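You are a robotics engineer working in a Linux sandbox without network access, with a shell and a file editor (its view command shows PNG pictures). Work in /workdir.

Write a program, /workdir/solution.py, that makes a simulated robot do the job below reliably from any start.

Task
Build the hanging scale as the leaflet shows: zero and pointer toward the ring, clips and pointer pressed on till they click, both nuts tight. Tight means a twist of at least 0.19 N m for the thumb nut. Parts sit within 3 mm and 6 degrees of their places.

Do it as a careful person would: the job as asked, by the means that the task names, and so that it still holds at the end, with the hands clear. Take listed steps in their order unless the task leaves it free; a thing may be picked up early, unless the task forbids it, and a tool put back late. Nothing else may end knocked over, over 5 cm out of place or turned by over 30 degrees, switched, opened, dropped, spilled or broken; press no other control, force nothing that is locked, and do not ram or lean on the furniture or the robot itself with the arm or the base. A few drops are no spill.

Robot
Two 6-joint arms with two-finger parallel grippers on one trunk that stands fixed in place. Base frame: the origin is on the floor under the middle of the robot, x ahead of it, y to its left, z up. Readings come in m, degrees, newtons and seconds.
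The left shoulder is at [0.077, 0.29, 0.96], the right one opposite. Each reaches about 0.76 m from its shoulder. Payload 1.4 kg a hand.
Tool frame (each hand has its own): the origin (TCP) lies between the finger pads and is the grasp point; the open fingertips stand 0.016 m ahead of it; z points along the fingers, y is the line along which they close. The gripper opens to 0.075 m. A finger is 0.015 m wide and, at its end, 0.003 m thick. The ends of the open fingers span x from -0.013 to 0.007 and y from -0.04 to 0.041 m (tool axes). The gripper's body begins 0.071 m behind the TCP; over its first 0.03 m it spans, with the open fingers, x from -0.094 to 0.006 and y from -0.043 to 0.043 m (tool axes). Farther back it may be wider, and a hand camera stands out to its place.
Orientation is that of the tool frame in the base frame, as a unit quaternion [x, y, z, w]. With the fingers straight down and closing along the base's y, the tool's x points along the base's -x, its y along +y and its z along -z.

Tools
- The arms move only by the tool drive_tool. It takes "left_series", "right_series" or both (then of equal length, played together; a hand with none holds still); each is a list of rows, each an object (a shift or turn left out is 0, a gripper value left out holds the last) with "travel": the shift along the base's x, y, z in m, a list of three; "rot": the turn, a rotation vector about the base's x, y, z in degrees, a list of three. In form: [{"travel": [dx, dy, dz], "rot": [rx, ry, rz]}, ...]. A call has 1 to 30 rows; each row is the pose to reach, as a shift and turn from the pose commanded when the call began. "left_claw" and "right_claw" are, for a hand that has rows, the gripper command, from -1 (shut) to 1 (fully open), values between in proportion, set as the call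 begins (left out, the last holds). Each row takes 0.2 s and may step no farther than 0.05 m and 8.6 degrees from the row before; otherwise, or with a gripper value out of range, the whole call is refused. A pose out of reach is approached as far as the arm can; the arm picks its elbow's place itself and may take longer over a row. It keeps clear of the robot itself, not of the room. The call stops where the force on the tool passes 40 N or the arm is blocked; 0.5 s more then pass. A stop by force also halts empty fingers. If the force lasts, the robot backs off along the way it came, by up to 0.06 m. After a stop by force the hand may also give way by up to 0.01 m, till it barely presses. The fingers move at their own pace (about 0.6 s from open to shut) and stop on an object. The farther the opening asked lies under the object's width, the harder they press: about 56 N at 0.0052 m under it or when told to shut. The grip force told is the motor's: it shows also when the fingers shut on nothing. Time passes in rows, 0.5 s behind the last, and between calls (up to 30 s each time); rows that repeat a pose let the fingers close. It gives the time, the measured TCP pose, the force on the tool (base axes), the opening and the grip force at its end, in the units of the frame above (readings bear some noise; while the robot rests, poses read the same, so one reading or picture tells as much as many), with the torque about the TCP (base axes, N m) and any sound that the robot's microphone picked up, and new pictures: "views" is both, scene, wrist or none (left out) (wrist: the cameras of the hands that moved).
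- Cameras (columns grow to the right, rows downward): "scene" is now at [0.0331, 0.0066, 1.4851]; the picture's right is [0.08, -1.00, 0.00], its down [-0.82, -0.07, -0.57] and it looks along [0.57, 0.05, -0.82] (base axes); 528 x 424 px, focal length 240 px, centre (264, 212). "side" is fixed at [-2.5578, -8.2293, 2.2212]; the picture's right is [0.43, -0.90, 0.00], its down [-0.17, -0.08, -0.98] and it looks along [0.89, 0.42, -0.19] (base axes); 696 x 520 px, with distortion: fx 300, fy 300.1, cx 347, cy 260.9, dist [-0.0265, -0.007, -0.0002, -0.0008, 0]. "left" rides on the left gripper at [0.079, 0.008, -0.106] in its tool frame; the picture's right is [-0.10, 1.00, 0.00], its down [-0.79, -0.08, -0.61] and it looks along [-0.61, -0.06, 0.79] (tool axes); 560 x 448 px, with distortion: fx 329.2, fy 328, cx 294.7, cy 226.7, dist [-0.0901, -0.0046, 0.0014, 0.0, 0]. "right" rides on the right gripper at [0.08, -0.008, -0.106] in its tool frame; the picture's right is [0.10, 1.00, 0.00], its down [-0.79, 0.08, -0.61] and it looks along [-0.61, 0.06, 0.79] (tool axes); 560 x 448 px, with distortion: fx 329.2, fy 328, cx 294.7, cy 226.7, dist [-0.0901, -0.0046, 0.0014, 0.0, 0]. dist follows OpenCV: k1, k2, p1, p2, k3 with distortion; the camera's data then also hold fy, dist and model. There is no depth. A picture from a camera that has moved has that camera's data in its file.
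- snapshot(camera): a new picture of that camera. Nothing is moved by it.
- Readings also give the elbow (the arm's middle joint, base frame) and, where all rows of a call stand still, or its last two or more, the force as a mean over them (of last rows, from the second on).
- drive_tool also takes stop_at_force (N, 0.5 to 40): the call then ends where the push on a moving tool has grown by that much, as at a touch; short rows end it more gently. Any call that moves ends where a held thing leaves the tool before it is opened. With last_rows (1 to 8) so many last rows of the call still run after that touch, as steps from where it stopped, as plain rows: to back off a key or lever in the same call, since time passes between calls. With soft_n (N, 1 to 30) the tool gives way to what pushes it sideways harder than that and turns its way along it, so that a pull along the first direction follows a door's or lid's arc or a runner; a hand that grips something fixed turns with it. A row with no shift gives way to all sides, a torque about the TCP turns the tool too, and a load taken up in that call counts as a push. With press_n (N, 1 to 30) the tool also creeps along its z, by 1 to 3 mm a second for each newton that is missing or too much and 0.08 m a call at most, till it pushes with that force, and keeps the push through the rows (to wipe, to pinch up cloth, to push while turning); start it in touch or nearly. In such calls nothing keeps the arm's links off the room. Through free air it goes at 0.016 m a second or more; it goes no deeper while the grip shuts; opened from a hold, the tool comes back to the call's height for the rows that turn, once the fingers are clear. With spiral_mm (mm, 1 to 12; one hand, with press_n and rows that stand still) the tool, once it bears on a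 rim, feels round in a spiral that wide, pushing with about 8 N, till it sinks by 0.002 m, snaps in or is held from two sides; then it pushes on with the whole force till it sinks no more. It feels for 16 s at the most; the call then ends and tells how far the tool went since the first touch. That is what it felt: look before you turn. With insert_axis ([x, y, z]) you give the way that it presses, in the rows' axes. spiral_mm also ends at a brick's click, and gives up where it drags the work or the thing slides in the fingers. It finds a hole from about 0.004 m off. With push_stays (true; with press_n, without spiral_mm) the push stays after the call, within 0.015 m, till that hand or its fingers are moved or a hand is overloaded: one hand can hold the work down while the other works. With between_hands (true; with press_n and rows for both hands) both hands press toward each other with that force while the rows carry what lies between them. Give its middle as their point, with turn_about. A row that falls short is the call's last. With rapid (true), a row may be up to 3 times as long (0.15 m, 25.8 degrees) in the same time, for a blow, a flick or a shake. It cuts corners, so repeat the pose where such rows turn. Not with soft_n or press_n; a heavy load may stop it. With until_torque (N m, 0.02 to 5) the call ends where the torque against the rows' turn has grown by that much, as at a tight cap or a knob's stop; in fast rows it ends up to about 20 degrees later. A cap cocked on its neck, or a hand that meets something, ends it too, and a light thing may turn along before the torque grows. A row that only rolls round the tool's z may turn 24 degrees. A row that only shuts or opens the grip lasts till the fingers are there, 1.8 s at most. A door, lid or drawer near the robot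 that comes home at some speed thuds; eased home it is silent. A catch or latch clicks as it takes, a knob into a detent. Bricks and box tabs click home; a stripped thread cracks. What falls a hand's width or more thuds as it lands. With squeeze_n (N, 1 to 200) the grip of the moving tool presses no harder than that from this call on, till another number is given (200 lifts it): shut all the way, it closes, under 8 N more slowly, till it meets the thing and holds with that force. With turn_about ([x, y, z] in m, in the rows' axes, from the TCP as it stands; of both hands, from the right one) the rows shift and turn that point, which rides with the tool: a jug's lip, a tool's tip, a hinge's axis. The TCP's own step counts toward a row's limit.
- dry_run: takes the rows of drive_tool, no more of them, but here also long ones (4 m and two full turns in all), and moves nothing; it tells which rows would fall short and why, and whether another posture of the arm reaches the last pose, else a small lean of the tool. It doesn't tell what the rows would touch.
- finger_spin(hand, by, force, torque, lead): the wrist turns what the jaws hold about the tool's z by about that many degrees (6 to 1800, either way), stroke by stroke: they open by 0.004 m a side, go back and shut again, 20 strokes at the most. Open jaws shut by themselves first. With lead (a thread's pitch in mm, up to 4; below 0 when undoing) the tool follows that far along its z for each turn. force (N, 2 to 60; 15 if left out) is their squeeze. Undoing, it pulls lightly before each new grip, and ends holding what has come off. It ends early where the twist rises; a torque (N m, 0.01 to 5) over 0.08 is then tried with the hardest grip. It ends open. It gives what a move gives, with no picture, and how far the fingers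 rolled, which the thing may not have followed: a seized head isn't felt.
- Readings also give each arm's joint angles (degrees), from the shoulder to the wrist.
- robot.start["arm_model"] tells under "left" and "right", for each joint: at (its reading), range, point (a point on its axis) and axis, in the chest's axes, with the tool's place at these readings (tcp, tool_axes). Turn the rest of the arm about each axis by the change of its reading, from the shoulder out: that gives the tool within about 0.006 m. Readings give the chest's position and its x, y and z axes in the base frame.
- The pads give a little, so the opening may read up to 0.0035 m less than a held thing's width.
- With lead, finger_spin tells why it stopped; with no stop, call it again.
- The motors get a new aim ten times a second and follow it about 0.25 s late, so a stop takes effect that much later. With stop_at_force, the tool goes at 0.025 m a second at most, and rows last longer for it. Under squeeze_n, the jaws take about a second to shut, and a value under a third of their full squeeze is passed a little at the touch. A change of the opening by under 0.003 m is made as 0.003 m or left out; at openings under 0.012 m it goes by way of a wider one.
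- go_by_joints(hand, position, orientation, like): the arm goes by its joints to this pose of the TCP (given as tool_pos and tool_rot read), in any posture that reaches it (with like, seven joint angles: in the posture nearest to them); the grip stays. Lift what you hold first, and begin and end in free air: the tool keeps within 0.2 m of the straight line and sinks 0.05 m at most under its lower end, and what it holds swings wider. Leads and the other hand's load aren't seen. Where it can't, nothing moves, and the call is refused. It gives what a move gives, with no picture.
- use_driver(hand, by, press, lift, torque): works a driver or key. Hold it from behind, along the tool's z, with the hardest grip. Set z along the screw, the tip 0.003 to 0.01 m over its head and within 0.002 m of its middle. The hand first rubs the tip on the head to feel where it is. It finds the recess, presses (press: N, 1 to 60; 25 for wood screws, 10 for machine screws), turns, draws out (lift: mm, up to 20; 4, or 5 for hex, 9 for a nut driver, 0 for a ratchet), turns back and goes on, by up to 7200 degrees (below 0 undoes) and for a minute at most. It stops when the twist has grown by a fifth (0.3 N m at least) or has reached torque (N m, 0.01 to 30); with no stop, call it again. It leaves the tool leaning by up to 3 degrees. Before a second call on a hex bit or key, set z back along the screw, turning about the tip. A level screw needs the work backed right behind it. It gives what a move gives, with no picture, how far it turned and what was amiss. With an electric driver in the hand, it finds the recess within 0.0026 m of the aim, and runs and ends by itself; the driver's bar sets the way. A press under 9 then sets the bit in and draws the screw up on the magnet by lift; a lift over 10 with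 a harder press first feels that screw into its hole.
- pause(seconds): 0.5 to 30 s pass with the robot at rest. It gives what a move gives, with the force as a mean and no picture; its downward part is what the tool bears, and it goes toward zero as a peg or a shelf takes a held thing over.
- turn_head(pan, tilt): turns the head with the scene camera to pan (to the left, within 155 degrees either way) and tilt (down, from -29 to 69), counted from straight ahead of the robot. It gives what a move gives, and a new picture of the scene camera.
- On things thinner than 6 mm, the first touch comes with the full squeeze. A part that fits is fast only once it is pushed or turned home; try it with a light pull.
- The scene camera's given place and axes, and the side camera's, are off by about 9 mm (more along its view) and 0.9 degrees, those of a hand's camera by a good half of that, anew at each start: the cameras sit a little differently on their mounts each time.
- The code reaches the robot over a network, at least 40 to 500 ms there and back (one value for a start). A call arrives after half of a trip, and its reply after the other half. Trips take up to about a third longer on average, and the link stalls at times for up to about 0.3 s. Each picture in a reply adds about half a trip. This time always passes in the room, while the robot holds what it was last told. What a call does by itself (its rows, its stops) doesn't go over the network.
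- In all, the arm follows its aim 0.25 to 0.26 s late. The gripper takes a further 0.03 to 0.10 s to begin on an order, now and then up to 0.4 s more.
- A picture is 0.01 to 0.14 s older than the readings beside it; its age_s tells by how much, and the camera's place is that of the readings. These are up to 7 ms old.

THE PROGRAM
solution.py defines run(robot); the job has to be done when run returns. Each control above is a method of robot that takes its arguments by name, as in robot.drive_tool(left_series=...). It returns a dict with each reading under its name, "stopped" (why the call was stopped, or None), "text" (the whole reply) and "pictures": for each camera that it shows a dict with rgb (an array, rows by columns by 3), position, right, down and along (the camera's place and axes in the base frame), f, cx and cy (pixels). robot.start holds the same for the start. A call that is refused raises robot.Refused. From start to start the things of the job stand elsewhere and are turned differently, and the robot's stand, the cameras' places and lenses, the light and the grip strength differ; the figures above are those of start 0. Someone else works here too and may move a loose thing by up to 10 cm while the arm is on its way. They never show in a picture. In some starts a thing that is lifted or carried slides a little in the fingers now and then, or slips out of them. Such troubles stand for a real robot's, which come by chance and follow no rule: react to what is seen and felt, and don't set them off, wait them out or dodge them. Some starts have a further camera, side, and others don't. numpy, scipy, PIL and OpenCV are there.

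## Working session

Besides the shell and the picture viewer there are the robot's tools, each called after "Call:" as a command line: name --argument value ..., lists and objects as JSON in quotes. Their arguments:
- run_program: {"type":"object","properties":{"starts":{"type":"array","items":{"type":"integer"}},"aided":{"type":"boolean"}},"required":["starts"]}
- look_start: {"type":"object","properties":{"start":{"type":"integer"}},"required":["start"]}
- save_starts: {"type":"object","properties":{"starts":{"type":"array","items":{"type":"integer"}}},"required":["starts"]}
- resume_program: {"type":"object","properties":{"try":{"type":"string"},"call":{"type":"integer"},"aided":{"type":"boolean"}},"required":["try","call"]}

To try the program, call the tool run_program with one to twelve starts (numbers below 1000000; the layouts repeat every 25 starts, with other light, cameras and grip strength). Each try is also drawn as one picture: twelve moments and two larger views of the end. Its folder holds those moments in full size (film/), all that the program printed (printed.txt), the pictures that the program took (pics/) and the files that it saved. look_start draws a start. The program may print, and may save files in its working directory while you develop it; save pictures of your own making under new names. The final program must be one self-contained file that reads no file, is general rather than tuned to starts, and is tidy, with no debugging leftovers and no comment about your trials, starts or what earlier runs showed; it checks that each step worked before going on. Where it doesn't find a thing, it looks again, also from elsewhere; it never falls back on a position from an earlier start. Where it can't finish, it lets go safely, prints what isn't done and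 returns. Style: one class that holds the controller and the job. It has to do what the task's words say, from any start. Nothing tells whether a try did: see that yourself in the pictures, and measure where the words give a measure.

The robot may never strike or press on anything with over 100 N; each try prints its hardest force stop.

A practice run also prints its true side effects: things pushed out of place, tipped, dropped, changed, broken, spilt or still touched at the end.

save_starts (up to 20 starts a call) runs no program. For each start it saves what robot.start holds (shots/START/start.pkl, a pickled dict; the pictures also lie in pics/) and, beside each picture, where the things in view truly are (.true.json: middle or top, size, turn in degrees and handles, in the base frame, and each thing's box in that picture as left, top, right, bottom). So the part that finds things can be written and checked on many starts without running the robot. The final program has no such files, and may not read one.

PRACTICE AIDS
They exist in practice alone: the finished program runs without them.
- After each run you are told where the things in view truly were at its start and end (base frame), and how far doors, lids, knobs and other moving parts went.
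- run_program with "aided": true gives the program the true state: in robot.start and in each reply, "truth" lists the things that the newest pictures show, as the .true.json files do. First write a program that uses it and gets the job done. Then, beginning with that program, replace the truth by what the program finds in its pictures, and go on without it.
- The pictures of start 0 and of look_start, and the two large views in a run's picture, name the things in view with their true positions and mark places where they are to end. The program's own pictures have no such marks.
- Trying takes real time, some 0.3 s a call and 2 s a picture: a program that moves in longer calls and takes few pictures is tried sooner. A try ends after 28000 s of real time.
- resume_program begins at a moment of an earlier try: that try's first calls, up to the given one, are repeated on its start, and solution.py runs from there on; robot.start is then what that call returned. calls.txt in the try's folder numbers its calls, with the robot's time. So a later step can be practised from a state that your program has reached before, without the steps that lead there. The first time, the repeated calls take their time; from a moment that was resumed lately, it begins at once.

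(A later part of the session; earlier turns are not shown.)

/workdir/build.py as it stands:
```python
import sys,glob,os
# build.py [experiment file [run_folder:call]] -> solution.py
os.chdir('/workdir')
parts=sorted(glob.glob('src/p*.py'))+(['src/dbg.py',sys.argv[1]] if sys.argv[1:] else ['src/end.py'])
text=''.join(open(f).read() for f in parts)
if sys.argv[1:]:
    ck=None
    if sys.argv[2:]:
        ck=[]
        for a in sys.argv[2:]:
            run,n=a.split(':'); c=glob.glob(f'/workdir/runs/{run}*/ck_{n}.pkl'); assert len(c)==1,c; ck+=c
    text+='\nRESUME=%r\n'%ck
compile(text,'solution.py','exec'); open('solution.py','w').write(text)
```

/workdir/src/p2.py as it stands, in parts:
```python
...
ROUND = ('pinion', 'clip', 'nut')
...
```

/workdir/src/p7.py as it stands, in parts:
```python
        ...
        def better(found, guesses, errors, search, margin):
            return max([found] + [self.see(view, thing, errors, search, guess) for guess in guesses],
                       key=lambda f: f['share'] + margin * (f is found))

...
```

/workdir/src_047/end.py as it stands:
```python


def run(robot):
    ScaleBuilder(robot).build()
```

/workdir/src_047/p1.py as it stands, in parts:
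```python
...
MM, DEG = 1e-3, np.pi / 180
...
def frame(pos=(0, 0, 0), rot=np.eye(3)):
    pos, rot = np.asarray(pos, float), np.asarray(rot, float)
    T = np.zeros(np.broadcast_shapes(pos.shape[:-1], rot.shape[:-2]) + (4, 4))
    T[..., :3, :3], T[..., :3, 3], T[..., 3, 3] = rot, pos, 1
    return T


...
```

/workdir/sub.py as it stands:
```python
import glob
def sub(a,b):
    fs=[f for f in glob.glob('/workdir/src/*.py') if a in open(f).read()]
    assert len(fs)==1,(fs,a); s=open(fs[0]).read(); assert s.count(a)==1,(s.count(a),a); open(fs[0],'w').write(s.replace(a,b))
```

```bash
cd /workdir && cat replay.py && cat src/dbg.py && cat exp/full.py exp/rest.py
```

```text
# replay.py RUN [kind-regex] [-v]: runs check_hold again over the stored shots of each hold
import sys,re
exec(open('/workdir/ov.py').read().split("if __name__")[0])
MID.update({'hanger':(0,40.3,8),'hook bar':(0,-11.5,8)})
V='-v' in sys.argv; A=[a for a in sys.argv[1:] if a[0]!='-']
for d in sorted(glob.glob(f'/workdir/runs/{A[0]}*')):
    S=pickle.load(open(d+'/shots.pkl','rb')); run=d.split('/')[-1]; eps=[]; prev=None
    for m in S:
        held=[k for k,T,h,se in m['poses'] if h and h==m['hand']]; k=held[0] if held else None
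        if k and (k!=prev or m['tag']=='take'): eps.append((k,[]))
        if k: eps[-1][1].append(m)
        prev=k
    for k,ms in eps:
        if not re.search(A[1] if A[1:] else '.',k): continue
        state=None; R=[]
        for m in ms[:14]:
            v=shot(run,m['n']); s=blank(); h=v['hand']; tool=v['camera']@inv(v['mount']); s.mount={h:v['mount']}; s.tool=lambda h:tool; s.camera=lambda v:v['camera']; s.opening=lambda h:v['opening']; s.bench=.74
            C=[T for kk,T,hh,se in v['poses'] if kk=='case'][0]
            s.things=[dict(kind=kk,T=P,hand=hh,seat=inv(C)@P if se else None,hold=inv(tool)@P) for kk,P,hh,se in v['poses']]; t=[t for t in s.things if t['hand']][0]; old=s.pose(t)
            t.update(state or dict(share=1.,depth=0)); H0=t['hold']; fs=[]; see=s.see
            def spy(*a,**kw): f=see(*a,**kw); fs.append(f); return f
            s.see=spy; ok=s.check_hold(t,v,1.5*MM if state else 4*MM); state={x:t[x] for x in('hold','share','depth')}
            tr=[x for x in m['truth'] if x['name'] in NAMES]; cf=[f for f in m['fits'] if f[0]=='case']; c=[true_pose(x) for x in tr if NAMES[x['name']]=='case']; p=[x for x in tr if NAMES[x['name']]==k]
            e=eo=np.full(3,np.nan); ray=s.sight(t); side=unit(np.cross(ray,UP)); B=np.array([ray,side,np.cross(side,ray)]); tt=-1
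            if cf and c and p and k!='case':
                x=min(p,key=lambda x:length(np.array(x['centre'])-old[:3,3])); P=(cf[-1][1]@inv(c[0]))@np.r_[x['centre'],1]; mid=np.array(MID[k])*MM; tt=x['tilt']
                e,eo=[B@(carry(T,mid)-P[:3])*1e3 for T in(s.pose(t),old)]
            j=gap(H0,t['hold']); R.append([ok,max(f['share'] for f in fs),len(fs),t['depth']*1e3,length(j[:3])*1e3,length(j[3:])/DEG,*e,*eo])
            if V: print('     ',m['n'],m['tag'],np.array(R[-1]),tt)
        R=np.array(R); import warnings; warnings.simplefilter('ignore')
        print(run[-3:],k,ms[0]['n'],len(R),'fail',int((R[:,0]==0).sum()),'share %.2f/%.2f'%(R[:,1].min(),np.median(R[:,1])),'depth %.1f'%R[-1,3],'jump %.1fmm %.0fdeg'%tuple(R[1:,4:6].max(0,initial=0)),'new',np.nanmedian(R[:,6:9],0),'old',np.nanmedian(R[:,9:],0))

import pickle, time, traceback, os
np.set_printoptions(precision=1, suppress=True, linewidth=220)
LOG = open('log.txt', 'w')
def log(*a): print(*a, file=LOG, flush=True)
NAMES={'scale case':'case','ring hanger':'hanger','hook bar':'hook bar','coil spring':'spring','brass pinion':'pinion','bearing bridge':'bridge','push clip':'clip','thumb nut':'nut','scale pointer':'pointer','scale dial':'dial','glazed cover':'cover'}
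MID={'case':(0,0,33),'hanger':(0,40.5,8),'hook bar':(0,-11.5,8.5),'spring':(0,0,6.5),'pinion':(0,0,30),'bridge':(0,0,3),'clip':(0,0,6),'nut':(0,0,16.5),'pointer':(0,21,6),'dial':(0,0,5.5),'cover':(0,0,15)}
def true_pose(t): return frame(t['centre'])@turn('z',t['yaw'])@frame(-np.array(MID[NAMES[t['name']]])*MM)
def mmdeg(x): return x*np.r_[[1e3]*3,[1/DEG]*3]
def brief(T): return '%s h%.1f t%.1f'%(T[:3,3]*1e3,heading(T),np.degrees(np.arccos(np.clip(T[2,2],-1,1))))
class Counter:
    def __init__(c,robot,n): c.robot,c.n,c.start,c.last,c.Refused=robot,n,robot.start,None,robot.Refused
    def __getattr__(c,name):
        def f(**k):
            c.n+=1; c.last=getattr(c.robot,name)(**k); return c.last
        return f
class Dev(ScaleBuilder):
    tag=''; verbose=False; keep=True
    def __init__(s,robot,resume=None):
        s.shots=[]; s.t0=time.process_time()
        if resume:
            d=min((pickle.load(open(r,'rb')) for r in resume),key=lambda d:sum(length(np.subtract(d['state']['now'][h+'_tool_pos'],robot.start[h+'_tool_pos'])) for h in HANDS)); s.__dict__.update(d['state']); s.robot=Counter(robot,d['n'])
            if 'v2' not in d['state']:
                s.bench+=.0011; s.case['T']=raised(s.case['T'],.0011)
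                for t in s.things:
                    if t['seat'] is not None: t['seat']=raised(t['seat'],-.0011)
            s.v2=1; s.heard=''; s.kept=[]
            for t in s.things: t.setdefault('drawn',[]); t.setdefault('felt',False)
            s.grasps,s.seats,s.views={kind: make_grasps(kind) for kind in PINCHES},{},[]
        else: super().__init__(Counter(robot,0)); s.v2=1
    def checkpoint(s,name):
        if not s.keep: return
        st={k:v for k,v in s.__dict__.items() if k not in('robot','grasps','seats','views','shots','t0','verbose','keep','route','fetch')}
        st['now']={k:v for k,v in s.now.items() if k!='pictures'}; st['counts']={k:v.astype(np.float32) for k,v in st['counts'].items()}
        pickle.dump(dict(state=st,n=s.robot.n),open('ck_%d.pkl'%s.robot.n,'wb')); log('CHECKPOINT',name,s.robot.n,'t=%.0f'%s.now['clock'])
    def look(s,hand):
        v=super().look(hand); v['n']=s.robot.n; tr=s.robot.last.get('truth')
        s.shots.append(dict(n=v['n'],hand=hand,opening=hand and s.opening(hand),truth=tr,tag=s.tag,camera=s.camera(v),mount=hand and s.mount[hand],reading=v.get('reading'),
                            poses=[(t['kind'],s.pose(t),t['hand'],t['seat'] is not None) for t in s.things],fits=[]))
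        return v
    def see(s,view,thing,*a,**k):
        f=super().see(view,thing,*a,**k)
        if 'T' in thing:
            log('  see #%d'%view['n'],(view['hand'] or 'h')[0],thing['kind'],round(f['share'],2),f['count'],mmdeg(gap(s.pose(thing),f['T'])))
            if s.shots and s.shots[-1]['n']==view['n']: s.shots[-1]['fits'].append((thing['kind'],f['T'],f['share']))
        return f
    def call(s,name,**k):
        r=super().call(name,**k)
        if r['stopped']: log('  STOP',s.robot.n,name,r['stopped'])
        if s.verbose or name!='drive_tool' or any(x in k for x in('press_n','stop_at_force','until_torque')):
            h=k.get('hand') or ('left' if 'left_series' in k else 'right')
            log('  call',s.robot.n,name,{a:b for a,b in k.items() if 'series' not in a and a!='insert_axis'},h[0],s.tool(h)[:3,3]*1e3,'F',np.array(r[h+'_ft_force']),'w %.1f'%(1e3*s.opening(h)),r[h+'_finger_force'],s.extra(r))
        elif s.extra(r): log('  note',s.robot.n,s.extra(r))
        return r
    def extra(s,r):
        keys=('stops so far','mean force','joints allow','clock','_tool_','_ft_force','_wrist_torque','_grip_width','_finger_force','_joint angles','_elbow','chest ','head pan')
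        return ' | '.join(l for l in r['text'].split('\n') if l.strip() and not any(k in l.split(':')[0] for k in keys))[:400]
    def rel(s,kind,seat=None):
        tr=[t for t in (s.shots[-1]['truth'] or []) if t['name'] in NAMES]
        c=[true_pose(t) for t in tr if NAMES[t['name']]=='case']; p=[true_pose(t) for t in tr if NAMES[t['name']]==kind]
        if not c or not p: return 'n/a'
        seat=SEATS[kind][0] if seat is None else seat
        x=min((mmdeg(gap(seat,inv(c[0])@T)) for T in p),key=lambda x:length(x[:3]))
        if kind in TWO_WAYS: x[5]=(x[5]+90)%180-90
        x[5]*=kind not in ROUND; return np.r_[x[[0,1,2,5]],min([t for t in tr if NAMES[t['name']]==kind],key=lambda t:length((inv(c[0])@true_pose(t))[:3,3]-seat[:3,3]))['tilt']]
    def add(s,kind,T):
        if T is not None: log('add',kind,brief(T@frame(MIDDLE[kind])),'#%d'%s.robot.n)
        return super().add(kind,T)
    def face_case(s,v): r=super().face_case(v); log('votes',r)
    def save(s): pickle.dump(s.shots,open('shots.pkl','wb'))
    def mem(s): import resource; return resource.getrusage(0).ru_maxrss//1024
say=print
def print(*a,**k): log(*a) if 'file' not in k else say(*a,**k)
def run(robot):
    s=Dev(robot,RESUME)
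    try: experiment(s)
    except Exception as e: log(traceback.format_exc()); say('ERR',repr(e)[:200])
    say(len(s.shots),'views, clock',round(s.now['clock']),'calls',s.robot.n,'cpu',round(time.process_time()-s.t0),'MB',s.mem()); s.save()
def traced(name,show):
    def f(s,*a,**k):
        log('>',name,*show(s,*a,**k),'[call %d]'%s.robot.n); s.tag=name; t=time.process_time()
        r=getattr(ScaleBuilder,name)(s,*a,**k)
        if name=='route': log('<route %.1f'%r[0],r[1],r[2],'tilt %.0f'%slant(r[3]@s.grasps[a[0]['kind']]['tool'][r[2]],UP),'from',brief(r[3]),'to',None if r[4] is None else brief(r[4]),'cpu %.1f'%(time.process_time()-t))
        elif name=='work_spot': log('<spot',brief(r))
        elif name=='lower': log('<left %.1f'%(r*1e3),'Fz',s.now[a[0]+'_ft_force'][2])
        elif name=='grip': log('<w %.1f'%(1e3*s.opening(a[0])))
        elif name in('take','fit_part','insert'): log('<',name,r)
        return r
    setattr(Dev,name,f)
for n in('seek','take','put','draw_near','route'): traced(n,lambda s,t,*a,**k:(t['kind'],))
for n in('work_spot','move_case','empty_hands','seek_case','draw_back'): traced(n,lambda s,*a,**k:())
def quiet(name,show):
    def f(s,*a,**k):
        r=getattr(ScaleBuilder,name)(s,*a,**k); log('  '+name,show(s,r,*a)); return r
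    setattr(Dev,name,f)
quiet('lower',lambda s,r,h,*a:'left %.1f Fz %.1f'%(r*1e3,s.now[h+'_ft_force'][2]))
quiet('grip',lambda s,r,h,*a:'w %.1f'%(1e3*s.opening(h)))
for n in('fit_part','tighten'): traced(n,lambda s,*a,**k:a)
for n in('insert','straighten','gauge','cap'): traced(n,lambda s,t,*a,**k:(t['kind'],))
quiet('offset',lambda s,r,t,seat,*a:'#%d %s true %s'%(s.robot.n,mmdeg(r*1)@np.kron(np.eye(2),s.case['T'][:3,:3]),s.rel(t['kind'],seat)))
def _settle(s,hand,goal,*a,**k):
    n=s.robot.n; ScaleBuilder.settle(s,hand,goal,*a,**k)
    if s.tag=='insert' and s.loud: log('  settle',s.robot.n-n,mmdeg(gap(goal,s.tool(hand)))[:3]@s.case['T'][:3,:3])
Dev.settle=_settle; Dev.loud=False

def _release(s,thing,seat,*a):
    try: r=ScaleBuilder.release(s,thing,seat,*a)
    finally: log('RELEASE',thing['kind'],'#%d'%s.robot.n,'est',None if thing['seat'] is None else mmdeg(gap(seat,thing['seat']))[[0,1,5]],'true',s.rel(thing['kind'],seat))
    return r
Dev.release=_release
def _persist(s,step,*a):
    try: ScaleBuilder.persist(s,step,*a)
    except Exception: log(traceback.format_exc()); raise
    s.checkpoint('%s %s'%(s.tag,a if len(a)!=1 else ''))
Dev.persist=_persist
def _survey(s): ScaleBuilder.survey(s); s.checkpoint('survey')
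Dev.survey=_survey

def _bear(s,hand,path,point,force):
    ScaleBuilder.bear(s,hand,path,point,force); log('  bear',s.robot.n,force,'moved',mmdeg(gap(path[-1],s.tool(hand))),'F',np.array(s.now[hand+'_ft_force']),s.heard[-20:])
Dev.bear=_bear
def final(s):
    v=s.glance(middle('case',s.case['T']),0.33); s.park('left'); s.park('right')
    if v: log('FINAL',' | '.join('%s %s'%(k,s.rel(k,SEATS[k][i])) for k,i in ORDER))
def experiment(s): s.build(); final(s)
def experiment(s):
    if s.site is None: s.persist(s.move_case,ORDER)
    for k,i in ORDER[:STOP]:
        t=s.fitted(k,i)
        if not t or k=='nut' and t['seat'][2,3]>.059: s.persist(s.do_step,k,i)
    if STOP==13: final(s)
STOP=13
```

```bash
cd /workdir && sed -n 1,120p src/p2.py
```

```text
# ---------------------------------------------------------------- the parts (mm; z up from their foot, y to the ring)

def crossbar():
    return [box(-41, 41, -5, 5, 0, 6, 'steel'), box(-9, 9, -9, 9, 0, 6.5, 'steel'), hole(0, 0, 6.5, 3.2),
            tube(-34, 0, 6, 15.5, 2, 'steel'), tube(34, 0, 6, 15.5, 2, 'steel')]


def both_sides(make):
    return make(-1) + make(1)


SHAPES = {
    'case': [tube(0, 0, 0, 4.1, 85.3, 'blue'), tube(0, 0, 4.1, 23.2, 2.1, 'steel'),
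             tube(0, 0, 4.1, 45.8, 85.3, 'blue', 81.7, (-84.5, 85.4)), tube(0, 0, 4.1, 45.8, 85.3, 'blue', 81.7, (94.6, 264.5)),
             tube(0, 52, 4.1, 16.2, 2.5, 'steel'), tube(0, -48, 4.1, 16.2, 2.5, 'steel')] + both_sides(lambda k: [
                 box(k * 84, k * 118, -12.3, 12.3, 39.6, 45.2, 'blue'), tube(k * 106, 0, 45.2, 64.4, 2.9, 'steel'),
                 tube(k * 58, 0, 4.1, 22, 5.7, 'steel'), tube(k * 58, 0, 22, 34.4, 2.9, 'steel'),
                 tube(k * 53.9, 53.9, 4.1, 41.8, 3.3, 'blue'), tube(k * 53.9, -53.9, 4.1, 41.8, 3.3, 'blue')]),
    'hook bar': crossbar() + [box(-4, 4, -52, 0, 0, 6, 'steel'), box(9.8, 16, 0, 69, 0, 6, 'steel'), box(8, 9.9, 9, 69, 0, 6, 'steel', False),
                              tube(0, -74, 1.2, 4.4, 17.4, 'steel', 11.7, (-135, 90))],
    'hanger': crossbar() + [box(-4, 4, 0, 51, 0, 6, 'steel'), tube(0, 68.1, 1, 6, 18.8, 'steel', 12)],
    'spring': [tube(0, 6.5, -33.7, 33.7, 6.55, 'black', lying=True)] + both_sides(
        lambda k: [tube(0, k * 50, 6.3, 6.5, 6.1, 'black', 4)]),
    'pinion': [tube(0, 0, 0, 10, 7.5, 'brass'), tube(0, 0, 10, 52.8, 5.7, 'brass'), tube(0, 0, 52.8, 60, 2.8, 'brass')],
    'bridge': [box(-68, 68, -10, 10, 0, 5.5, 'zinc'), hole(0, 0, 5.5, 6.26), hole(-58, 0, 5.5, 3.1), hole(58, 0, 5.5, 3.1)],
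    'clip': [tube(0, 0, 1, 10, 7.8, 'black'), tube(0, 0, 10, 11.8, 6.5, 'black'), tube(0, 0, 0, 1, 7.2, 'black'), hole(0, 0, 0, 3)],
    'dial': [tube(0, 0, 0, 2, 80.5, 'paper'), tube(0, 0, 1.98, 2.02, 78, 'red', 75.3), tube(0, 0, 2, 10.4, 13.5, 'black', 6.8),
             prism([(0, 61.5), (6.2, 76), (-6.2, 76)], 1.98, 2.02, 'red')],
    'pointer': [tube(0, 0, 0, 11.3, 7.8, 'red'), prism([(-3.6, 6), (3.6, 6), (0.8, 67), (-0.8, 67)], 0, 1.7, 'red'),
                prism([(-3.7, -6), (3.7, -6), (6.1, -24.9), (-6.1, -24.9)], 0, 1.7, 'red')],
    'cover': [tube(0, 0, 0, 26.4, 86.3, 'blue', 78), tube(0, 0, 26.4, 30, 83.3, 'blue', 76.8), tube(0, 0, 27.4, 27.5, 76.8, 'glass')]
    + both_sides(lambda k: [box(k * 84, k * 119, -12.2, 12.2, 0, 9.6, 'blue'), hole(k * 106, 0, 9.6, 3.35)]),
    'nut': [tube(0, 0, 0, 21, 5.7, 'brass'), tube(0, 0, 21, 33, 12.7, 'brass'), hole(0, 0, 0, 3.3)],
    'cradle': [box(-129, 129, -80, 80, 0, 18, 'wood')] + both_sides(lambda k: [
        tube(k * x, j * y, 18, z, 6, 'wood') for j in (-1, 1) for x, y, z in ((65, 65, 41), (101, 19, 62))]),
    'board': [box(-130, 130, -55, 55, 0, 8, 'wood'), box(-4, 4, 8, 48, 8, 17, 'wood'), box(-89, -81, 8, 48, 8, 17, 'wood'),
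              tube(50, -27, 8, 18, 2, 'steel'), tube(105, -27, 8, 18, 2, 'steel')],
}
SITE = [tube(0, 0, 0, 50, 105, 'blue'), box(-135, 135, -25, 25, 0, 70, 'blue'), box(-25, 25, -150, 150, 0, 20, 'blue')]
POINTS = {kind: corners(solids) for kind, solids in SHAPES.items()}
MIDDLE = {kind: (p.min(0) + p.max(0)) / 2 for kind, p in POINTS.items()}
KIT = {'board': 1, 'pinion': 1, 'cover': 1, 'dial': 1, 'hook bar': 1, 'hanger': 1, 'bridge': 1, 'spring': 2, 'pointer': 1,
       'nut': 2, 'clip': 2}
CRADLE, RIM = 18 * MM, 76 * MM  # the heights of the cradle, and of the cover's rim in the case
PEG = np.array([105, -27, 8]) * MM  # where the pinion stands on the board
ROUND = ('pinion', 'clip', 'nut')
CLICKING = ('clip', 'pointer')
BULKY = ('board', 'dial', 'cover')  # these seldom show whole in a close view
PLAYING = ('hook bar', 'hanger', 'spring', 'dial', 'pointer')  # these have play in their seats
TWO_WAYS = ('spring', 'bridge', 'cover')

# Where each part sits in the case.
SEATS = {kind: [frame(np.array(p) * MM) for p in places] for kind, places in {
    'hook bar': [(0, -48, 4)], 'hanger': [(0, 52, 4)], 'spring': [(-34, 2, 6), (34, 2, 6)],
    'pinion': [(0, 0, 4)], 'bridge': [(0, 0, 22)], 'clip': [(-58, 0, 28), (58, 0, 28)], 'dial': [(0, 0, 42)],
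    'pointer': [(0, 0, 58)], 'cover': [(0, 0, 46)], 'nut': [(-106, 0, 61.3), (106, 0, 61.3)]}.items()}
# The heights in the case at which a part's foot meets what it goes over.
GATES = {'hook bar': [17.5], 'hanger': [17.5], 'spring': [15], 'pinion': [24], 'bridge': [57, 35.5], 'clip': [35.5],
         'dial': [57], 'pointer': [64], 'nut': [66]}
ORDER = [(kind, i) for kind, seats in SEATS.items() for i in range(len(seats))]

# Where each part can be pinched: x, y, z, heading of the closing line, width, reach of the tips past that point, cost.
BAR = [(x, 0, 3.5, 90, 10, 2.5, abs(x) / 20) for x in (-25, -21, -17, 17, 21, 25)]
PINCHES = {
    'case': [(83.5 * np.cos(a * DEG), 83.5 * np.sin(a * DEG), 37, a, 3.7, 12, 0)
             for q in range(0, 360, 90) for a in (q + 22, q + 29, q + 62, q + 72)],
    'hook bar': BAR + [(12.4, y, 3.5, 0, 7.5, 2.5, np.hypot(y, 12) / 20) for y in (18, 26, 40, 58)]
    + [(0, -y, 3.5, 0, 8, 2.5, y / 20) for y in (18, 23, 45)],
    'hanger': BAR + [(0, y, 3.5, 0, 8, 2.5, y / 20) for y in (18, 42)],
    'spring': [(0, y, 6.5, 0, 13, 4.5, abs(y) / 20) for y in (-22, 0, 22)],
    'pinion': [(0, 0, 42, 0, 11.4, 9, 0), (0, 0, 40, 0, 11.4, 4, 1)],
    'bridge': [(x, 0, 3.2, 90, 20, 2.2, abs(x) / 25) for x in (-50, -20, 0, 20, 50)],
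    'clip': [(0, 0, 5.6, 0, 15.2, 4, 0), (0, 0, 6.7, 0, 15.2, 2.5, 0.5), (0, 0, 4.5, 0, 15.2, 2.5, 0.7)],
    'dial': [(0, 0, 6.8, a, 26, 3.3, 1.5 * (abs(a - 90) > 45)) for a in np.arange(22.5, 180, 45)],
    'pointer': [(0, 0, 6.8, a, 15.6, 3.6, abs(a) / 90) for a in range(-90, 90, 15)],
    'cover': [(x, 0, 5, 90, 24.4, 4, 3 * (abs(x) > 105)) for x in (-108, -102, 102, 108)],
    'nut': [(0, 0, 27, 0, 25.4, 6, 0), (0, 0, 27, 0, 25.4, 3, 3)],
}
# Where else a fingertip can press on a part to draw it nearer.
HANDLES = {kind: [(r * np.cos(a), r * np.sin(a), 0) for a in np.radians(np.arange(0, 360, 20))] for kind, r in (('dial', 62), ('cover', 64))}


def middle(kind, T):
    return carry(T, MIDDLE[kind])


def rim_by(seat):
    """The place on the cover's rim that is next to a nut's seat."""
    return frame((-0.026 * np.sign(seat[0, 3]), 0, RIM - seat[2, 3])) @ seat


def close_range(kind):
    """The distance from which a part shows well."""
    return 0.19 + 0.45 * np.ptp(POINTS[kind], axis=0).max()


def flesh(solids):
    """Points that fill solids, some 7 mm apart."""
    p = np.vstack([(b + u * (b[:, None] - b)).reshape(-1, 3) for s in solids for b in s['blocks']
                   for u in np.linspace(0, 0.5, 2 + int(np.ptp(b, axis=0).max() / 0.016))])
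    return p[np.unique(np.rint(p / 0.007), axis=0, return_index=True)[1]]


FLESH = {kind: flesh(SHAPES[kind]) for kind in PINCHES}


def footprint(kind, T):
    """Points that cover a part as seen from above."""
    p = carry(T, FLESH[kind])[:, :2]
    return p[np.unique(np.rint(p / 0.007), axis=0, return_index=True)[1]]


def trailed(kind, T, handle, step):
    """The pose of a part after a point of it is drawn along the bench by a short step."""
    p = carry(T, FLESH[kind]) - handle
    angle = -np.cross(p.mean(0), step)[2] / (p[:, :2] ** 2).sum(1).mean()
    return frame(handle + step) @ turn('z', np.degrees(angle)) @ frame(-handle) @ T
```

```bash
cd /workdir && cat src/p6.py
```

```text
    # ------------------------------------------------------------ planning

    def room(self, kind, tools, H, spare):
        """The cost of the gripper's nearness to things, for tool poses (rows) of each grasp (columns); nan: not asked for."""
        cost, widths = np.full(tools.shape[:2], np.inf), self.grasps[kind]['width']
        tight, loose = cv2.dilate(H, disc(1)), cv2.dilate(H, disc(4))
        for width in np.unique(widths):
            points, asked = gripper_points(max(width + spare, 13 * MM)), np.isfinite(tools[..., 0, 0]) & (widths == width)
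            asked[asked] = clearance(tight, tools[asked], points) > 0
            margin = clearance(loose, tools[asked], points - np.outer(points[:, 2] < -0.03, (0, 0, -0.006)))
            cost[asked] = 1.5 * (margin < 0)
        return cost

    def handling(self, kind, poses, H):
        """The cost of taking or leaving a part in these poses, by pose, hand and grasp."""
        tools = poses[:, None] @ self.grasps[kind]['tool']
        cost = np.stack([np.maximum(self.strain(hand, tools), self.strain(hand, raised(tools, 0.02))) for hand in HANDS], 1)
        cost += (np.maximum(slant(tools, GAZE) - 55, 0)[:, None] / 20) ** 2 + self.grasps[kind]['cost'] / 2
        tools[np.isinf(cost).all(1) | (tools[..., 2, 2] > -0.5)] = np.nan
        cost += (np.abs(poses[:, None, None, 1, 3]) - 0.45).clip(0) / 0.1
        cost += 4 * ~self.top[square(np.nan_to_num(tools[:, None, :, :2, 3]))] * (kind != 'case')
        return cost + self.room(kind, tools, H, SPARE)[:, None]

    def seat_room(self, kind, seat):
        """The cost, apart from the arms, of each grasp for fitting a part; by its alike poses in the case."""
        place, before = frame((0.5, 0, 0)), ORDER[:[k for k, _ in ORDER].index(kind) + (kind in ('spring', 'clip', 'nut'))]
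        H = height_map([(SHAPES['case'], place)] + [(SHAPES[k], place @ SEATS[k][i]) for k, i in before if (k, i) != (kind, seat)], 0)
        poses = alike(kind, SEATS[kind][seat])
        tools = poses[:, None] @ self.grasps[kind]['tool']
        tilt = slant(tools, UP)
        glancing = np.maximum(slant(tools, GAZE) - (62 if kind == 'cover' else 37), 0)
        cost = (glancing / 8) ** 2 + (tilt / (15 if kind in CLICKING else 25)) ** 2 + self.grasps[kind]['cost'] / 2
        tools[tilt > 40] = np.nan
        return poses, cost + self.room(kind, place @ tools, H, 6 * MM)

    def seating(self, kind, seat, cases):
        """The cost of fitting a part, by the case's pose, the part's alike pose, hand and grasp."""
        if (kind, seat) not in self.seats:
            self.seats[kind, seat] = self.seat_room(kind, seat)
        poses, fixed = self.seats[kind, seat]
        i, g = np.nonzero(np.isfinite(fixed))
        tools, cost = cases[:, None] @ (poses[i] @ self.grasps[kind]['tool'][g]), np.full((len(cases), len(poses), 2, fixed.shape[1]), np.inf, np.float32)
        for k, hand in enumerate(HANDS):
            cost[:, i, k, g] = fixed[i, g] + 3.5 * self.strain(hand, raised(tools, 0.025))
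        return cost

    def spinning(self, index, cases):
        """The cost of turning a nut on its stud, by the case's pose, hand, length of stroke and first pose."""
        strain = np.stack([self.strain(hand, cases[:, None] @ SEATS['nut'][index] @ SPINS) for hand in HANDS], 1)
        return np.stack([np.mean([np.roll(strain, -k, 2) for k in range(n + 1)], 0) + 16 / n - 1 for n in STROKES], 2)

    def resting(self, thing):
        """A thing's pose, raised if it was seen lower than the bench. A round part is laid exactly on what is under it."""
        kind, T = thing['kind'], thing['T']
        if kind not in ROUND:
            return raised(T, max(0, self.bench - carry(T, POINTS[kind])[:, 2].min()))
        axis, centre = unit(T[:3, 2] * ((0, 0, 1) if abs(T[2, 2]) > 0.7 else (1, 1, 0))), middle(kind, T)
        T = frame(centre) @ twist(np.r_[0, 0, 0, np.cross(T[:3, 2], axis)]) @ frame(-centre) @ T
        floor = np.median(self.ground()[cells(footprint(kind, T))])
        sunk = floor - carry(T, POINTS[kind])[:, 2].min()
        return raised(T, sunk) if -7 * MM < sunk < 12 * MM else thing['T']

    def inward(self):
        """For each square of the chart, how far it lies from the bench's edge."""
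        return cv2.distanceTransform(np.uint8(self.top), cv2.DIST_L2, 3) * 4 * CELL

    def reaches(self, xy):
        return np.array([length(xy - self.root[hand][:2]) for hand in HANDS])

    def free_places(self, kind, rest, H):
        """Poses in which a part can be put down on the bench with room around it: some for each hand, some for both."""
        wide, inward = kind in HANDLES, self.inward()
        bare = np.uint8((self.bare | wide & (inward < 0.02)) & (H[cells(CHART)] < self.bench + MM))
        room = cv2.distanceTransform(bare, cv2.DIST_L2, 3) * 4 * CELL
        grid = CHART[::2, ::4][(inward[::2, ::4] > (0.055 if wide else 0.045)) & (self.reaches(CHART[::2, ::4]).min(0) < 0.58)]
        i, j = square(grid[:, None] + footprint(kind, rest))
        free = (room[i, j].min(1) > 0.014) & (self.top[i, j].mean(1) > 0.72 if wide else inward[i, j].min(1) > 0.02)
        merit, picked = np.minimum(room[i, j].min(1), 0.05) - 0.3 * (np.abs(grid[:, 1]) - 0.45).clip(0), np.zeros((0, 2))
        for most, reach in zip((4, 9, 14), (self.reaches(grid).max(0), *self.reaches(grid))):
            for xy in grid[free][np.argsort((0.3 * np.abs(reach - 0.39) - merit)[free])]:
                if len(picked) < most and (length(picked - xy) > 0.055).all():
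                    picked = np.vstack([picked, xy])
        return frame(np.c_[picked, np.full(len(picked), self.bench)]) @ rest

    def stopovers(self, kind, H):
        """Poses on the bench where a part can change hands or grasps: each as its alike poses, and their handling costs."""
        H, stops = cv2.dilate(np.maximum(H, height_map([(SITE, self.site)] + self.kept, 0)), disc(2)), []
        for rest in rests(kind, 30):
            poses = np.array([alike(kind, T) for T in self.free_places(kind, rest, H)])
            if len(poses):
                cost = self.handling(kind, poses.reshape(-1, 4, 4), H)
                stops += zip(poses, np.float32(cost).reshape(*poses.shape[:2], *cost.shape[1:]))
        return stops

    def route(self, thing, final, direct=True, without=()):
        """The first move of the best way to the final costs (by hand and grasp): its cost, hand, grasp, and the part's
        pose before and after; the last is None if the move is the final one."""
        kind, H = thing['kind'], self.terrain([thing, *without])
        poses = alike(kind, self.resting(thing))
        first, via, straight = self.handling(kind, poses, H) + thing['misses'], final + np.inf, final + (0 if direct else np.inf)
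        if kind != 'case' and (first + straight).min() > first.min() + final.min() + STOPOVER:
            stops = self.stopovers(kind, H)
            through = np.array([cost.min(0) for _, cost in stops]).reshape(-1, *final.shape)
            for _ in range(3 if kind in ROUND else 2):
                rest = (through + np.minimum(final, via)).min((1, 2)) + STOPOVER
                via = (through + rest[:, None, None]).min(0, initial=np.inf)
        total = first + np.minimum(straight, via)
        i, hand, grasp = np.unravel_index(total.argmin(), total.shape)
        goal = None
        if via[hand, grasp] < straight[hand, grasp]:
            goals, costs = stops[(through[:, hand, grasp] + rest).argmin()]
            goal = goals[costs[:, hand, grasp].argmin()]
        return total.min(), HANDS[hand], grasp, poses[i], goal

    def in_the_way(self, thing, spots):
        """Whether a loose part lies too near to the scale, for each of some poses of the case."""
        x, y = np.abs((inv(spots) @ np.pad(footprint(thing['kind'], thing['T']), ((0, 0), (0, 2)), constant_values=1).T)[:, :2]).swapaxes(0, 1)
        return ((np.hypot(x, y) < 0.108) | (x < 0.03) & (y < 0.152) | (y < 0.032) & (x < 0.138)).any(1)

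    def work_spot(self, steps):
        """The pose of the case on the bench that suits these steps best."""
        loose = self.loose()
        H = self.terrain(loose + [self.case])
        grid = CHART[::2, ::4][self.inward()[::2, ::4] > 0.06]
        grid = grid[(self.reaches(grid).min(0) < 0.52) & (self.reaches(grid).max(0) < 0.7)]
        grid = grid[self.level() | (length(grid - self.case['T'][:2, 3]) > 0.19)]
        spots = (frame(np.c_[grid, np.full(len(grid), self.bench)])[:, None] @ turn('z', np.arange(0, 360, 15))).reshape(-1, 4, 4)
        shape = np.vstack([POINTS['case']] + [carry(SEATS[kind][0], POINTS[kind]) for kind in ('hook bar', 'hanger')])
        spots = spots[clearance(cv2.dilate(H, disc(7)), spots, shape[length(shape[:, :2]) > 0.084] + 0.5 * MM * UP) > 0]
        cost = (0.085 - self.inward()[square(spots[:, :2, 3])]).clip(0) / 0.012
        cost += CLEARING * sum(self.in_the_way(thing, spots) for thing in loose)
        for kind, seat in steps:
            takes = [self.handling(kind, alike(kind, self.resting(t)), H).min(0) for t in loose if t['kind'] == kind]
            take = takes[seat % len(takes)]
            take = np.minimum(take - min(take.min(), 99), STOPOVER + 2)
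            for n in range(0, len(spots), 100):
                some = spots[n:n + 100]
                cost[n:n + 100] += np.minimum((self.seating(kind, seat, some) + take).min((1, 2, 3)), 99)
                if kind == 'nut':
                    stud = (some @ SEATS[kind][seat])[:, :2, 3]
                    overhang = cv2.distanceTransform(np.uint8(~self.top), cv2.DIST_L2, 3)[square(stud)] * 4 * CELL
                    cost[n:n + 100] += np.minimum(self.spinning(seat, some).min((1, 2, 3)), 30) + overhang / 0.02
        best = np.argsort(cost)[:400]
        cost = cost[best] + (self.handling('case', self.resting(self.case)[None], H) + self.handling('case', spots[best], H)).min((1, 2))
        if not np.isfinite(cost.min(initial=np.inf)):
            raise RuntimeError('there is no place to work at')
        return spots[best[cost.argmin()]]

    def drags(self, thing):
        """Ways to draw a part along under a fingertip: hand, the tool's first and last pose, the part's pose after, cost."""
        kind, T = thing['kind'], self.resting(thing)
        H, own = cv2.dilate(self.terrain([thing]), disc(3)), height_map([(SHAPES[kind], T)], self.bench)
        wide, points = cv2.dilate(H, disc(5)), gripper_points(0)
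        wide += np.where(wide > self.bench + MM, 8 * MM, 2 * MM)
        tips, body, margin = points[points[:, 2] > 0.011], points[points[:, 2] < -0.053], 0.03 if kind in ROUND else 0.05

        def risk(tools):
            return np.where(clearance(H, tools, points) > 0, 4.0 * (clearance(wide, tools, body) < 0), np.inf)

        def crowded(pose):
            return (H[cells(footprint(kind, pose))] > carry(T, POINTS[kind])[:, 2].min() + 3 * MM).mean()

        handles = carry(T, np.unique([p[:3] for p in PINCHES[kind] + HANDLES.get(kind, [])], axis=0) * MM)
        handles[:, 2] = cv2.dilate(own, disc(3))[cells(handles[:, :2])]
        for hand in HANDS:
            for handle in handles[length(handles - self.root[hand]) < 0.8]:
                way = np.degrees(np.arctan2(*(handle - self.root[hand])[1::-1]))
                tools = turn('z', way) @ PRODS
                lows = tips @ np.swapaxes(tools[:, :3, :3], 1, 2)
                low = lows[..., 2] < lows[..., 2].min(1, keepdims=True) + MM
                tools[:, :3, 3] = handle - (lows * low[..., None]).sum(1) / low.sum(1)[:, None]
                cost = self.strain(hand, tools) + (slant(tools, UP) / 45) ** 2 + 5 * sum(length(p - handle) < 0.025 for p in thing['drawn'])
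                tools, cost = tools[np.isfinite(cost)], cost[np.isfinite(cost)]
                near = np.where(clearance(own, tools, points) > -1.5 * MM, risk(tools), np.inf)
                order = np.argsort(cost + near)[:min(np.isfinite(near).sum(), 12)]
                tools, cost, near = tools[order], cost[order], near[order]
                for angle in np.radians(way + 180 + np.arange(-90, 91, 22.5)) if len(tools) else ():
                    step, after, at, worst = 0.015 * np.array([np.cos(angle), np.sin(angle), 0]), T, handle, near
                    for n in range(1, 11):
                        after, at, ends = trailed(kind, after, at, step), at + step, frame(n * step) @ tools
                        worst = np.where(np.isfinite(self.strain(hand, ends)), np.maximum(worst, risk(ends)), np.inf)
                        if np.isinf(worst).all() or crowded(after) > crowded(T) * (n < 3) or not self.on_bench(middle(kind, after), margin):
                            break
                        if n % 2 == 0 and not crowded(after):
                            k = (cost + worst).argmin()
                            yield hand, tools[k], ends[k], after, cost[k] + worst[k] + 0.1 * n

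    def remoteness(self, H):
        """For each square of the chart, how far a part has to be drawn from there, round obstacles, to be in easy reach."""
        steps = np.where(cv2.dilate(H[cells(CHART)], disc(6)) > self.bench + 3 * MM, 4, 1) * 4 * CELL
        far = np.where(self.reaches(CHART).min(0) < 0.56, 0, 9.0)
        for _ in range(80):
            far = np.minimum(far, np.minimum(cv2.erode(far, disc(1)) + steps, cv2.erode(far, np.ones((3, 3))) + 1.4 * steps))
        return far
```

```bash
cd /workdir && python - <<'E'
from sub import sub
sub("""        if kind in ROUND and found['share'] < 0.8 * thing['share']:
            found = better(found, frame(np.outer((0, 5, -5, 10, -10), sight) * MM) @ last, (1.5, 1.5, lean, 2), 12, 0.12)
""","""        if kind == 'nut' and found['share'] < 0.5:
            found = better(found, frame(np.outer((0, 5, -5, 10, -10), sight) * MM) @ last, (1.5, 1.5, lean, 2), 12, 0.2)
""")
E
python build.py exp/full.py >/dev/null; time python replay.py 047 "pinion|nut|clip"
```

```text
107 clip 107 2 fail 0 share 0.92/0.93 depth 0.7 jump 0.3mm 0deg new [nan nan nan] old [nan nan nan]
107 pinion 351 14 fail 0 share 0.42/0.50 depth -0.3 jump 0.7mm 0deg new [-8.4 -0.5 -0.3] old [-8.6 -0.8 -2. ]
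108 pinion 328 14 fail 2 share 0.31/0.46 depth 0.5 jump 0.4mm 0deg new [-0.6 -0.2  0.9] old [-0.5 -0.3  0.4]
108 clip 403 7 fail 0 share 0.78/0.81 depth 0.0 jump 0.2mm 0deg new [ 0.   0.5 -0.2] old [-0.6  0.5 -0. ]
108 clip 433 6 fail 0 share 0.63/0.83 depth 0.0 jump 0.1mm 0deg new [ 0.4  0.9 -0.5] old [-0.6  0.7 -0.6]
108 nut 611 2 fail 0 share 0.67/0.68 depth 0.0 jump 0.1mm 0deg new [nan nan nan] old [nan nan nan]
108 nut 631 14 fail 0 share 0.63/0.71 depth -3.8 jump 0.7mm 0deg new [3.4 0.4 1.2] old [-2.3  0.2 -0.5]
108 nut 717 13 fail 0 share 0.63/0.73 depth 0.1 jump 0.1mm 0deg new [-1.5 -0.3  1.1] old [-0.9 -0.6  1.2]
108 nut 878 2 fail 0 share 0.54/0.55 depth -0.1 jump 0.4mm 0deg new [nan nan nan] old [nan nan nan]
108 nut 898 2 fail 0 share 0.72/0.75 depth -1.2 jump 1.9mm 0deg new [nan nan nan] old [nan nan nan]
108 nut 915 14 fail 0 share 0.62/0.70 depth -4.0 jump 0.2mm 0deg new [ 3.9 -0.3 -1.5] old [-2.3 -0.5 -3.3]
108 nut 1056 12 fail 0 share 0.55/0.75 depth -2.6 jump 0.7mm 0deg new [-0.6  1.4 -0.8] old [-0.9  1.2 -0.8]
110 pinion 331 14 fail 0 share 0.40/0.45 depth 0.2 jump 0.3mm 0deg new [-3.5 -0.1 -0.1] old [-4.7  0.2 -1.4]
110 clip 426 8 fail 0 share 0.76/0.79 depth 0.5 jump 0.2mm 0deg new [-0.5  0.4 -0.1] old [-1.   0.5 -0.1]
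110 clip 461 8 fail 0 share 0.75/0.85 depth 0.7 jump 0.1mm 0deg new [-0.5  0.2 -0.5] old [-0.6  0.3 -0.5]
110 nut 672 2 fail 0 share 0.66/0.68 depth 1.6 jump 0.4mm 0deg new [nan nan nan] old [nan nan nan]
110 nut 693 14 fail 0 share 0.51/0.64 depth -1.4 jump 9.9mm 0deg new [ 6.4 -0.7  1.1] old [-2.9 -1.  -1. ]
110 nut 859 10 fail 0 share 0.60/0.67 depth -1.1 jump 0.2mm 0deg new [-2.2 -0.7  0.9] old [-1.  -1.1  0.9]
110 nut 1017 2 fail 0 share 0.55/0.61 depth -3.2 jump 0.4mm 1deg new [nan nan nan] old [nan nan nan]
110 nut 1037 12 fail 0 share 0.91/0.97 depth -1.9 jump 0.3mm 0deg new [1.6 1.4 1.3] old [-0.6  1.3  1.1]
111 nut 108 2 fail 0 share 0.90/0.95 depth -4.0 jump 0.2mm 0deg new [nan nan nan] old [nan nan nan]
111 clip 130 2 fail 0 share 0.88/0.91 depth 0.2 jump 0.1mm 0deg new [nan nan nan] old [nan nan nan]
111 pinion 387 10 fail 3 share 0.35/0.37 depth -0.9 jump 1.2mm 0deg new [-19.6  -0.3  10.8] old [-18.9   0.1   0.5]
111 pinion 447 2 fail 0 share 0.62/0.63 depth -0.4 jump 0.1mm 0deg new [nan nan nan] old [nan nan nan]
111 pinion 466 2 fail 0 share 0.53/0.56 depth -0.8 jump 0.3mm 0deg new [nan nan nan] old [nan nan nan]
111 pinion 485 5 fail 0 share 0.38/0.45 depth 0.2 jump 0.2mm 0deg new [-2.  -0.4  0.6] old [-2.3 -0.6  0.2]
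111 clip 541 13 fail 0 share 0.70/0.83 depth -1.1 jump 0.3mm 0deg new [-2.1  0.  -0.4] old [-1.4  0.2 -0.3]
111 clip 592 14 fail 0 share 0.74/0.82 depth -0.2 jump 0.1mm 0deg new [-1.4  0.6 -0.5] old [-1.1  0.4 -0.4]
111 nut 1023 12 fail 0 share 0.53/0.62 depth -4.0 jump 0.6mm 0deg new [-3.2  0.3  0.4] old [-1.6  0.4  0.2]
111 nut 1339 2 fail 0 share 0.68/0.73 depth -0.4 jump 0.3mm 0deg new [nan nan nan] old [nan nan nan]
111 nut 1356 13 fail 0 share 0.69/0.76 depth -3.9 jump 0.6mm 0deg new [ 0.6 -0.6 -1. ] old [-1.  -0.1 -1.7]
112 nut 110 2 fail 0 share 0.58/0.60 depth -2.7 jump 0.1mm 0deg new [nan nan nan] old [nan nan nan]
112 pinion 337 4 fail 1 share 0.31/0.46 depth 0.7 jump 0.2mm 0deg new [-6.   0.3 -0.1] old [-5.5  0.5  1.3]
112 pinion 364 14 fail 0 share 0.41/0.47 depth -0.7 jump 1.4mm 0deg new [-0.5 -0.1 -0.6] old [-1.  -0.4 -1.1]
112 pinion 443 6 fail 0 share 0.41/0.47 depth 0.3 jump 1.0mm 0deg new [-0.7 -0.3 -0. ] old [-0.8 -0.2 -0. ]
113 pinion 334 2 fail 0 share 0.45/0.48 depth 0.2 jump 0.3mm 0deg new [nan nan nan] old [nan nan nan]
113 pinion 354 10 fail 0 share 0.40/0.46 depth 0.1 jump 0.1mm 0deg new [-0.2 -0.2  0.5] old [ 0.2 -0.9  0.7]
113 clip 462 2 fail 0 share 0.92/0.93 depth 0.4 jump 0.2mm 0deg new [nan nan nan] old [nan nan nan]
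113 clip 483 8 fail 0 share 0.79/0.86 depth 0.8 jump 0.1mm 0deg new [ 0.4  0.4 -0.5] old [ 0.5  0.4 -0.3]
113 clip 535 2 fail 0 share 0.70/0.77 depth 1.4 jump 0.3mm 0deg new [nan nan nan] old [nan nan nan]
113 clip 557 10 fail 0 share 0.74/0.86 depth 0.4 jump 0.1mm 0deg new [-0.7  0.8 -0.1] old [-0.   0.7 -0. ]
113 nut 878 14 fail 0 share 0.51/1.00 depth -4.0 jump 1.0mm 0deg new [-4.9  0.3  1.2] old [-16.7   0.7   0.5]
114 pinion 437 2 fail 0 share 0.43/0.44 depth -0.2 jump 0.1mm 0deg new [nan nan nan] old [nan nan nan]
114 pinion 457 7 fail 0 share 0.46/0.50 depth 0.1 jump 0.3mm 0deg new [-0.7  0.  -0.3] old [-0.6 -0.2 -0.4]
114 clip 537 2 fail 0 share 0.94/0.94 depth -1.1 jump 0.2mm 0deg new [nan nan nan] old [nan nan nan]
114 clip 558 4 fail 0 share 0.78/0.93 depth 0.1 jump 0.0mm 0deg new [-0.1 -0.1 -0.2] old [-0.1  0.  -0.2]
114 clip 583 2 fail 0 share 0.76/0.78 depth -0.2 jump 0.0mm 0deg new [nan nan nan] old [nan nan nan]
114 clip 603 8 fail 0 share 0.74/0.85 depth 0.5 jump 0.1mm 0deg new [ 0.4 -0.2 -0.3] old [ 0.3 -0.3 -0.5]
real	0m35.112s
user	0m33.245s
sys	0m0.558s
```

```bash
cd /workdir && cat ed.py | head -30; grep -n "^def fit" -A75 src/p1.py
```

```text
# ed.py RUN cols size n:kind[:half] ... -> v/a.png : found (green) / missed (red) edges of the best fit
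import sys
src=open('/workdir/ov.py').read().split("if __name__")[0]; exec(src)
run,cols,size=sys.argv[1],int(sys.argv[2]),int(sys.argv[3]); ims=[]
for a in sys.argv[4:]:
    a=a.split(':'); v=shot(run,int(a[0])); kind=a[1]; Ci=inv(v['camera']); best={}
    for k,T,sh in v['fits']:
        if k not in best or sh>best[k][1]+.08: best[k]=(T,sh)
    T=Ci@best[kind][0]
    me=min([i for i,p in enumerate(v['poses']) if p[0]==kind],key=lambda i:length(v['poses'][i][1][:3,3]-best[kind][0][:3,3]))
    others=[(v['fingers'],inv(v['mount']))]+[(SHAPES[k],Ci@(best[k][0] if k=='case' and k in best else P)) for i,(k,P,h,se) in enumerate(v['poses']) if i!=me]
    e=edges(v,SHAPES[kind],T,others,2.); across,off,st=find_edges(v,e,T,2); uv=project(v,carry(T,e['P']))
    c=(uv.max(0)+uv.min(0))/2; half=int(a[2]) if len(a)>2 else int(np.ptp(uv,axis=0).max()/2+12); x0,y0=int(c[0])-half,int(c[1])-half
    im=(255*(v['rgb'][...,::-1]/255.)**(1/1.5)).astype(np.uint8); im=cv2.copyMakeBorder(im,400,400,400,400,0)[y0+400:y0+400+2*half,x0+400:x0+400+2*half]
    im=cv2.resize(im,(size,size),interpolation=cv2.INTER_CUBIC); sc=size/(2*half)
    for u,n,o,g in zip(uv,across,off,st):
        p=(u-(x0,y0)+.5)*sc-.5; q=p+n*o*sc
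        col=(0,255,0) if g>.025 and abs(o)<1 else (0,255,255) if g>.025 else (0,0,255)
        cv2.circle(im,tuple(np.int32(p.round())),1,col,-1)
        if col==(0,255,255): cv2.line(im,tuple(np.int32(p.round())),tuple(np.int32(q.round())),col)
    im=im[::-1,::-1].copy(); cv2.putText(im,a[0],(4,14),0,.5,(0,255,255)); ims.append(im)
sheet(ims,cols)
354:def fit(view, solids, T0, spread, others=(), reaches=(5, 3, 2), search=0, start=None, spacing=3.0):
355-    """The pose of a body in the camera's frame from its edges, given a guess T0 with the covariance spread.
356-
357-    Blur makes outlines and bright faces grow or shrink a little, so two such amounts are fitted along with the pose.
358-    share is the part of the expected edges that was found in place."""
359-    prior, T = block_diag(np.linalg.inv(spread), np.eye(2) / 0.4 ** 2), T0 if start is None else start
360-    lost = dict(T=T0, share=0.0, count=0, cov=spread)
361-    if search:
362-        e = edges(view, solids, T, others, spacing)
363-        if e is None:
364-            return lost
365-        T = slide(view, e, T, search)[0]
366-    for reach in reaches:
367-        e = edges(view, solids, T, others, spacing)
368-        if e is None:
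369-            return lost
370-        for _ in range(2):
371-            across, offset, strength = find_edges(view, e, T, reach)
372-            J = np.c_[pose_rates(view, e['P'], T, across), e['growth']]
373-            x, off = np.zeros(8), np.r_[untwist(inv(T0) @ T), 0, 0]
374-            for _ in range(4):
375-                miss = offset - J @ x
376-                w = np.minimum(strength / 0.08, 1) / (1 + (miss / (0.25 * reach)) ** 2) ** 2 / (0.4 * reach) ** 2
377-                H = J.T @ (w[:, None] * J) + prior
378-                x = np.linalg.solve(H, J.T @ (w * offset) - prior @ off)
379-            T = T @ twist(x[:6])
380-    good = (strength > 0.025) & (np.abs(miss) < 1.0)
381-    return dict(T=T, share=np.average(good, weights=np.minimum(e['size'], 0.8)), count=int(good.sum()), cov=np.linalg.inv(H)[:6, :6])
382-
```

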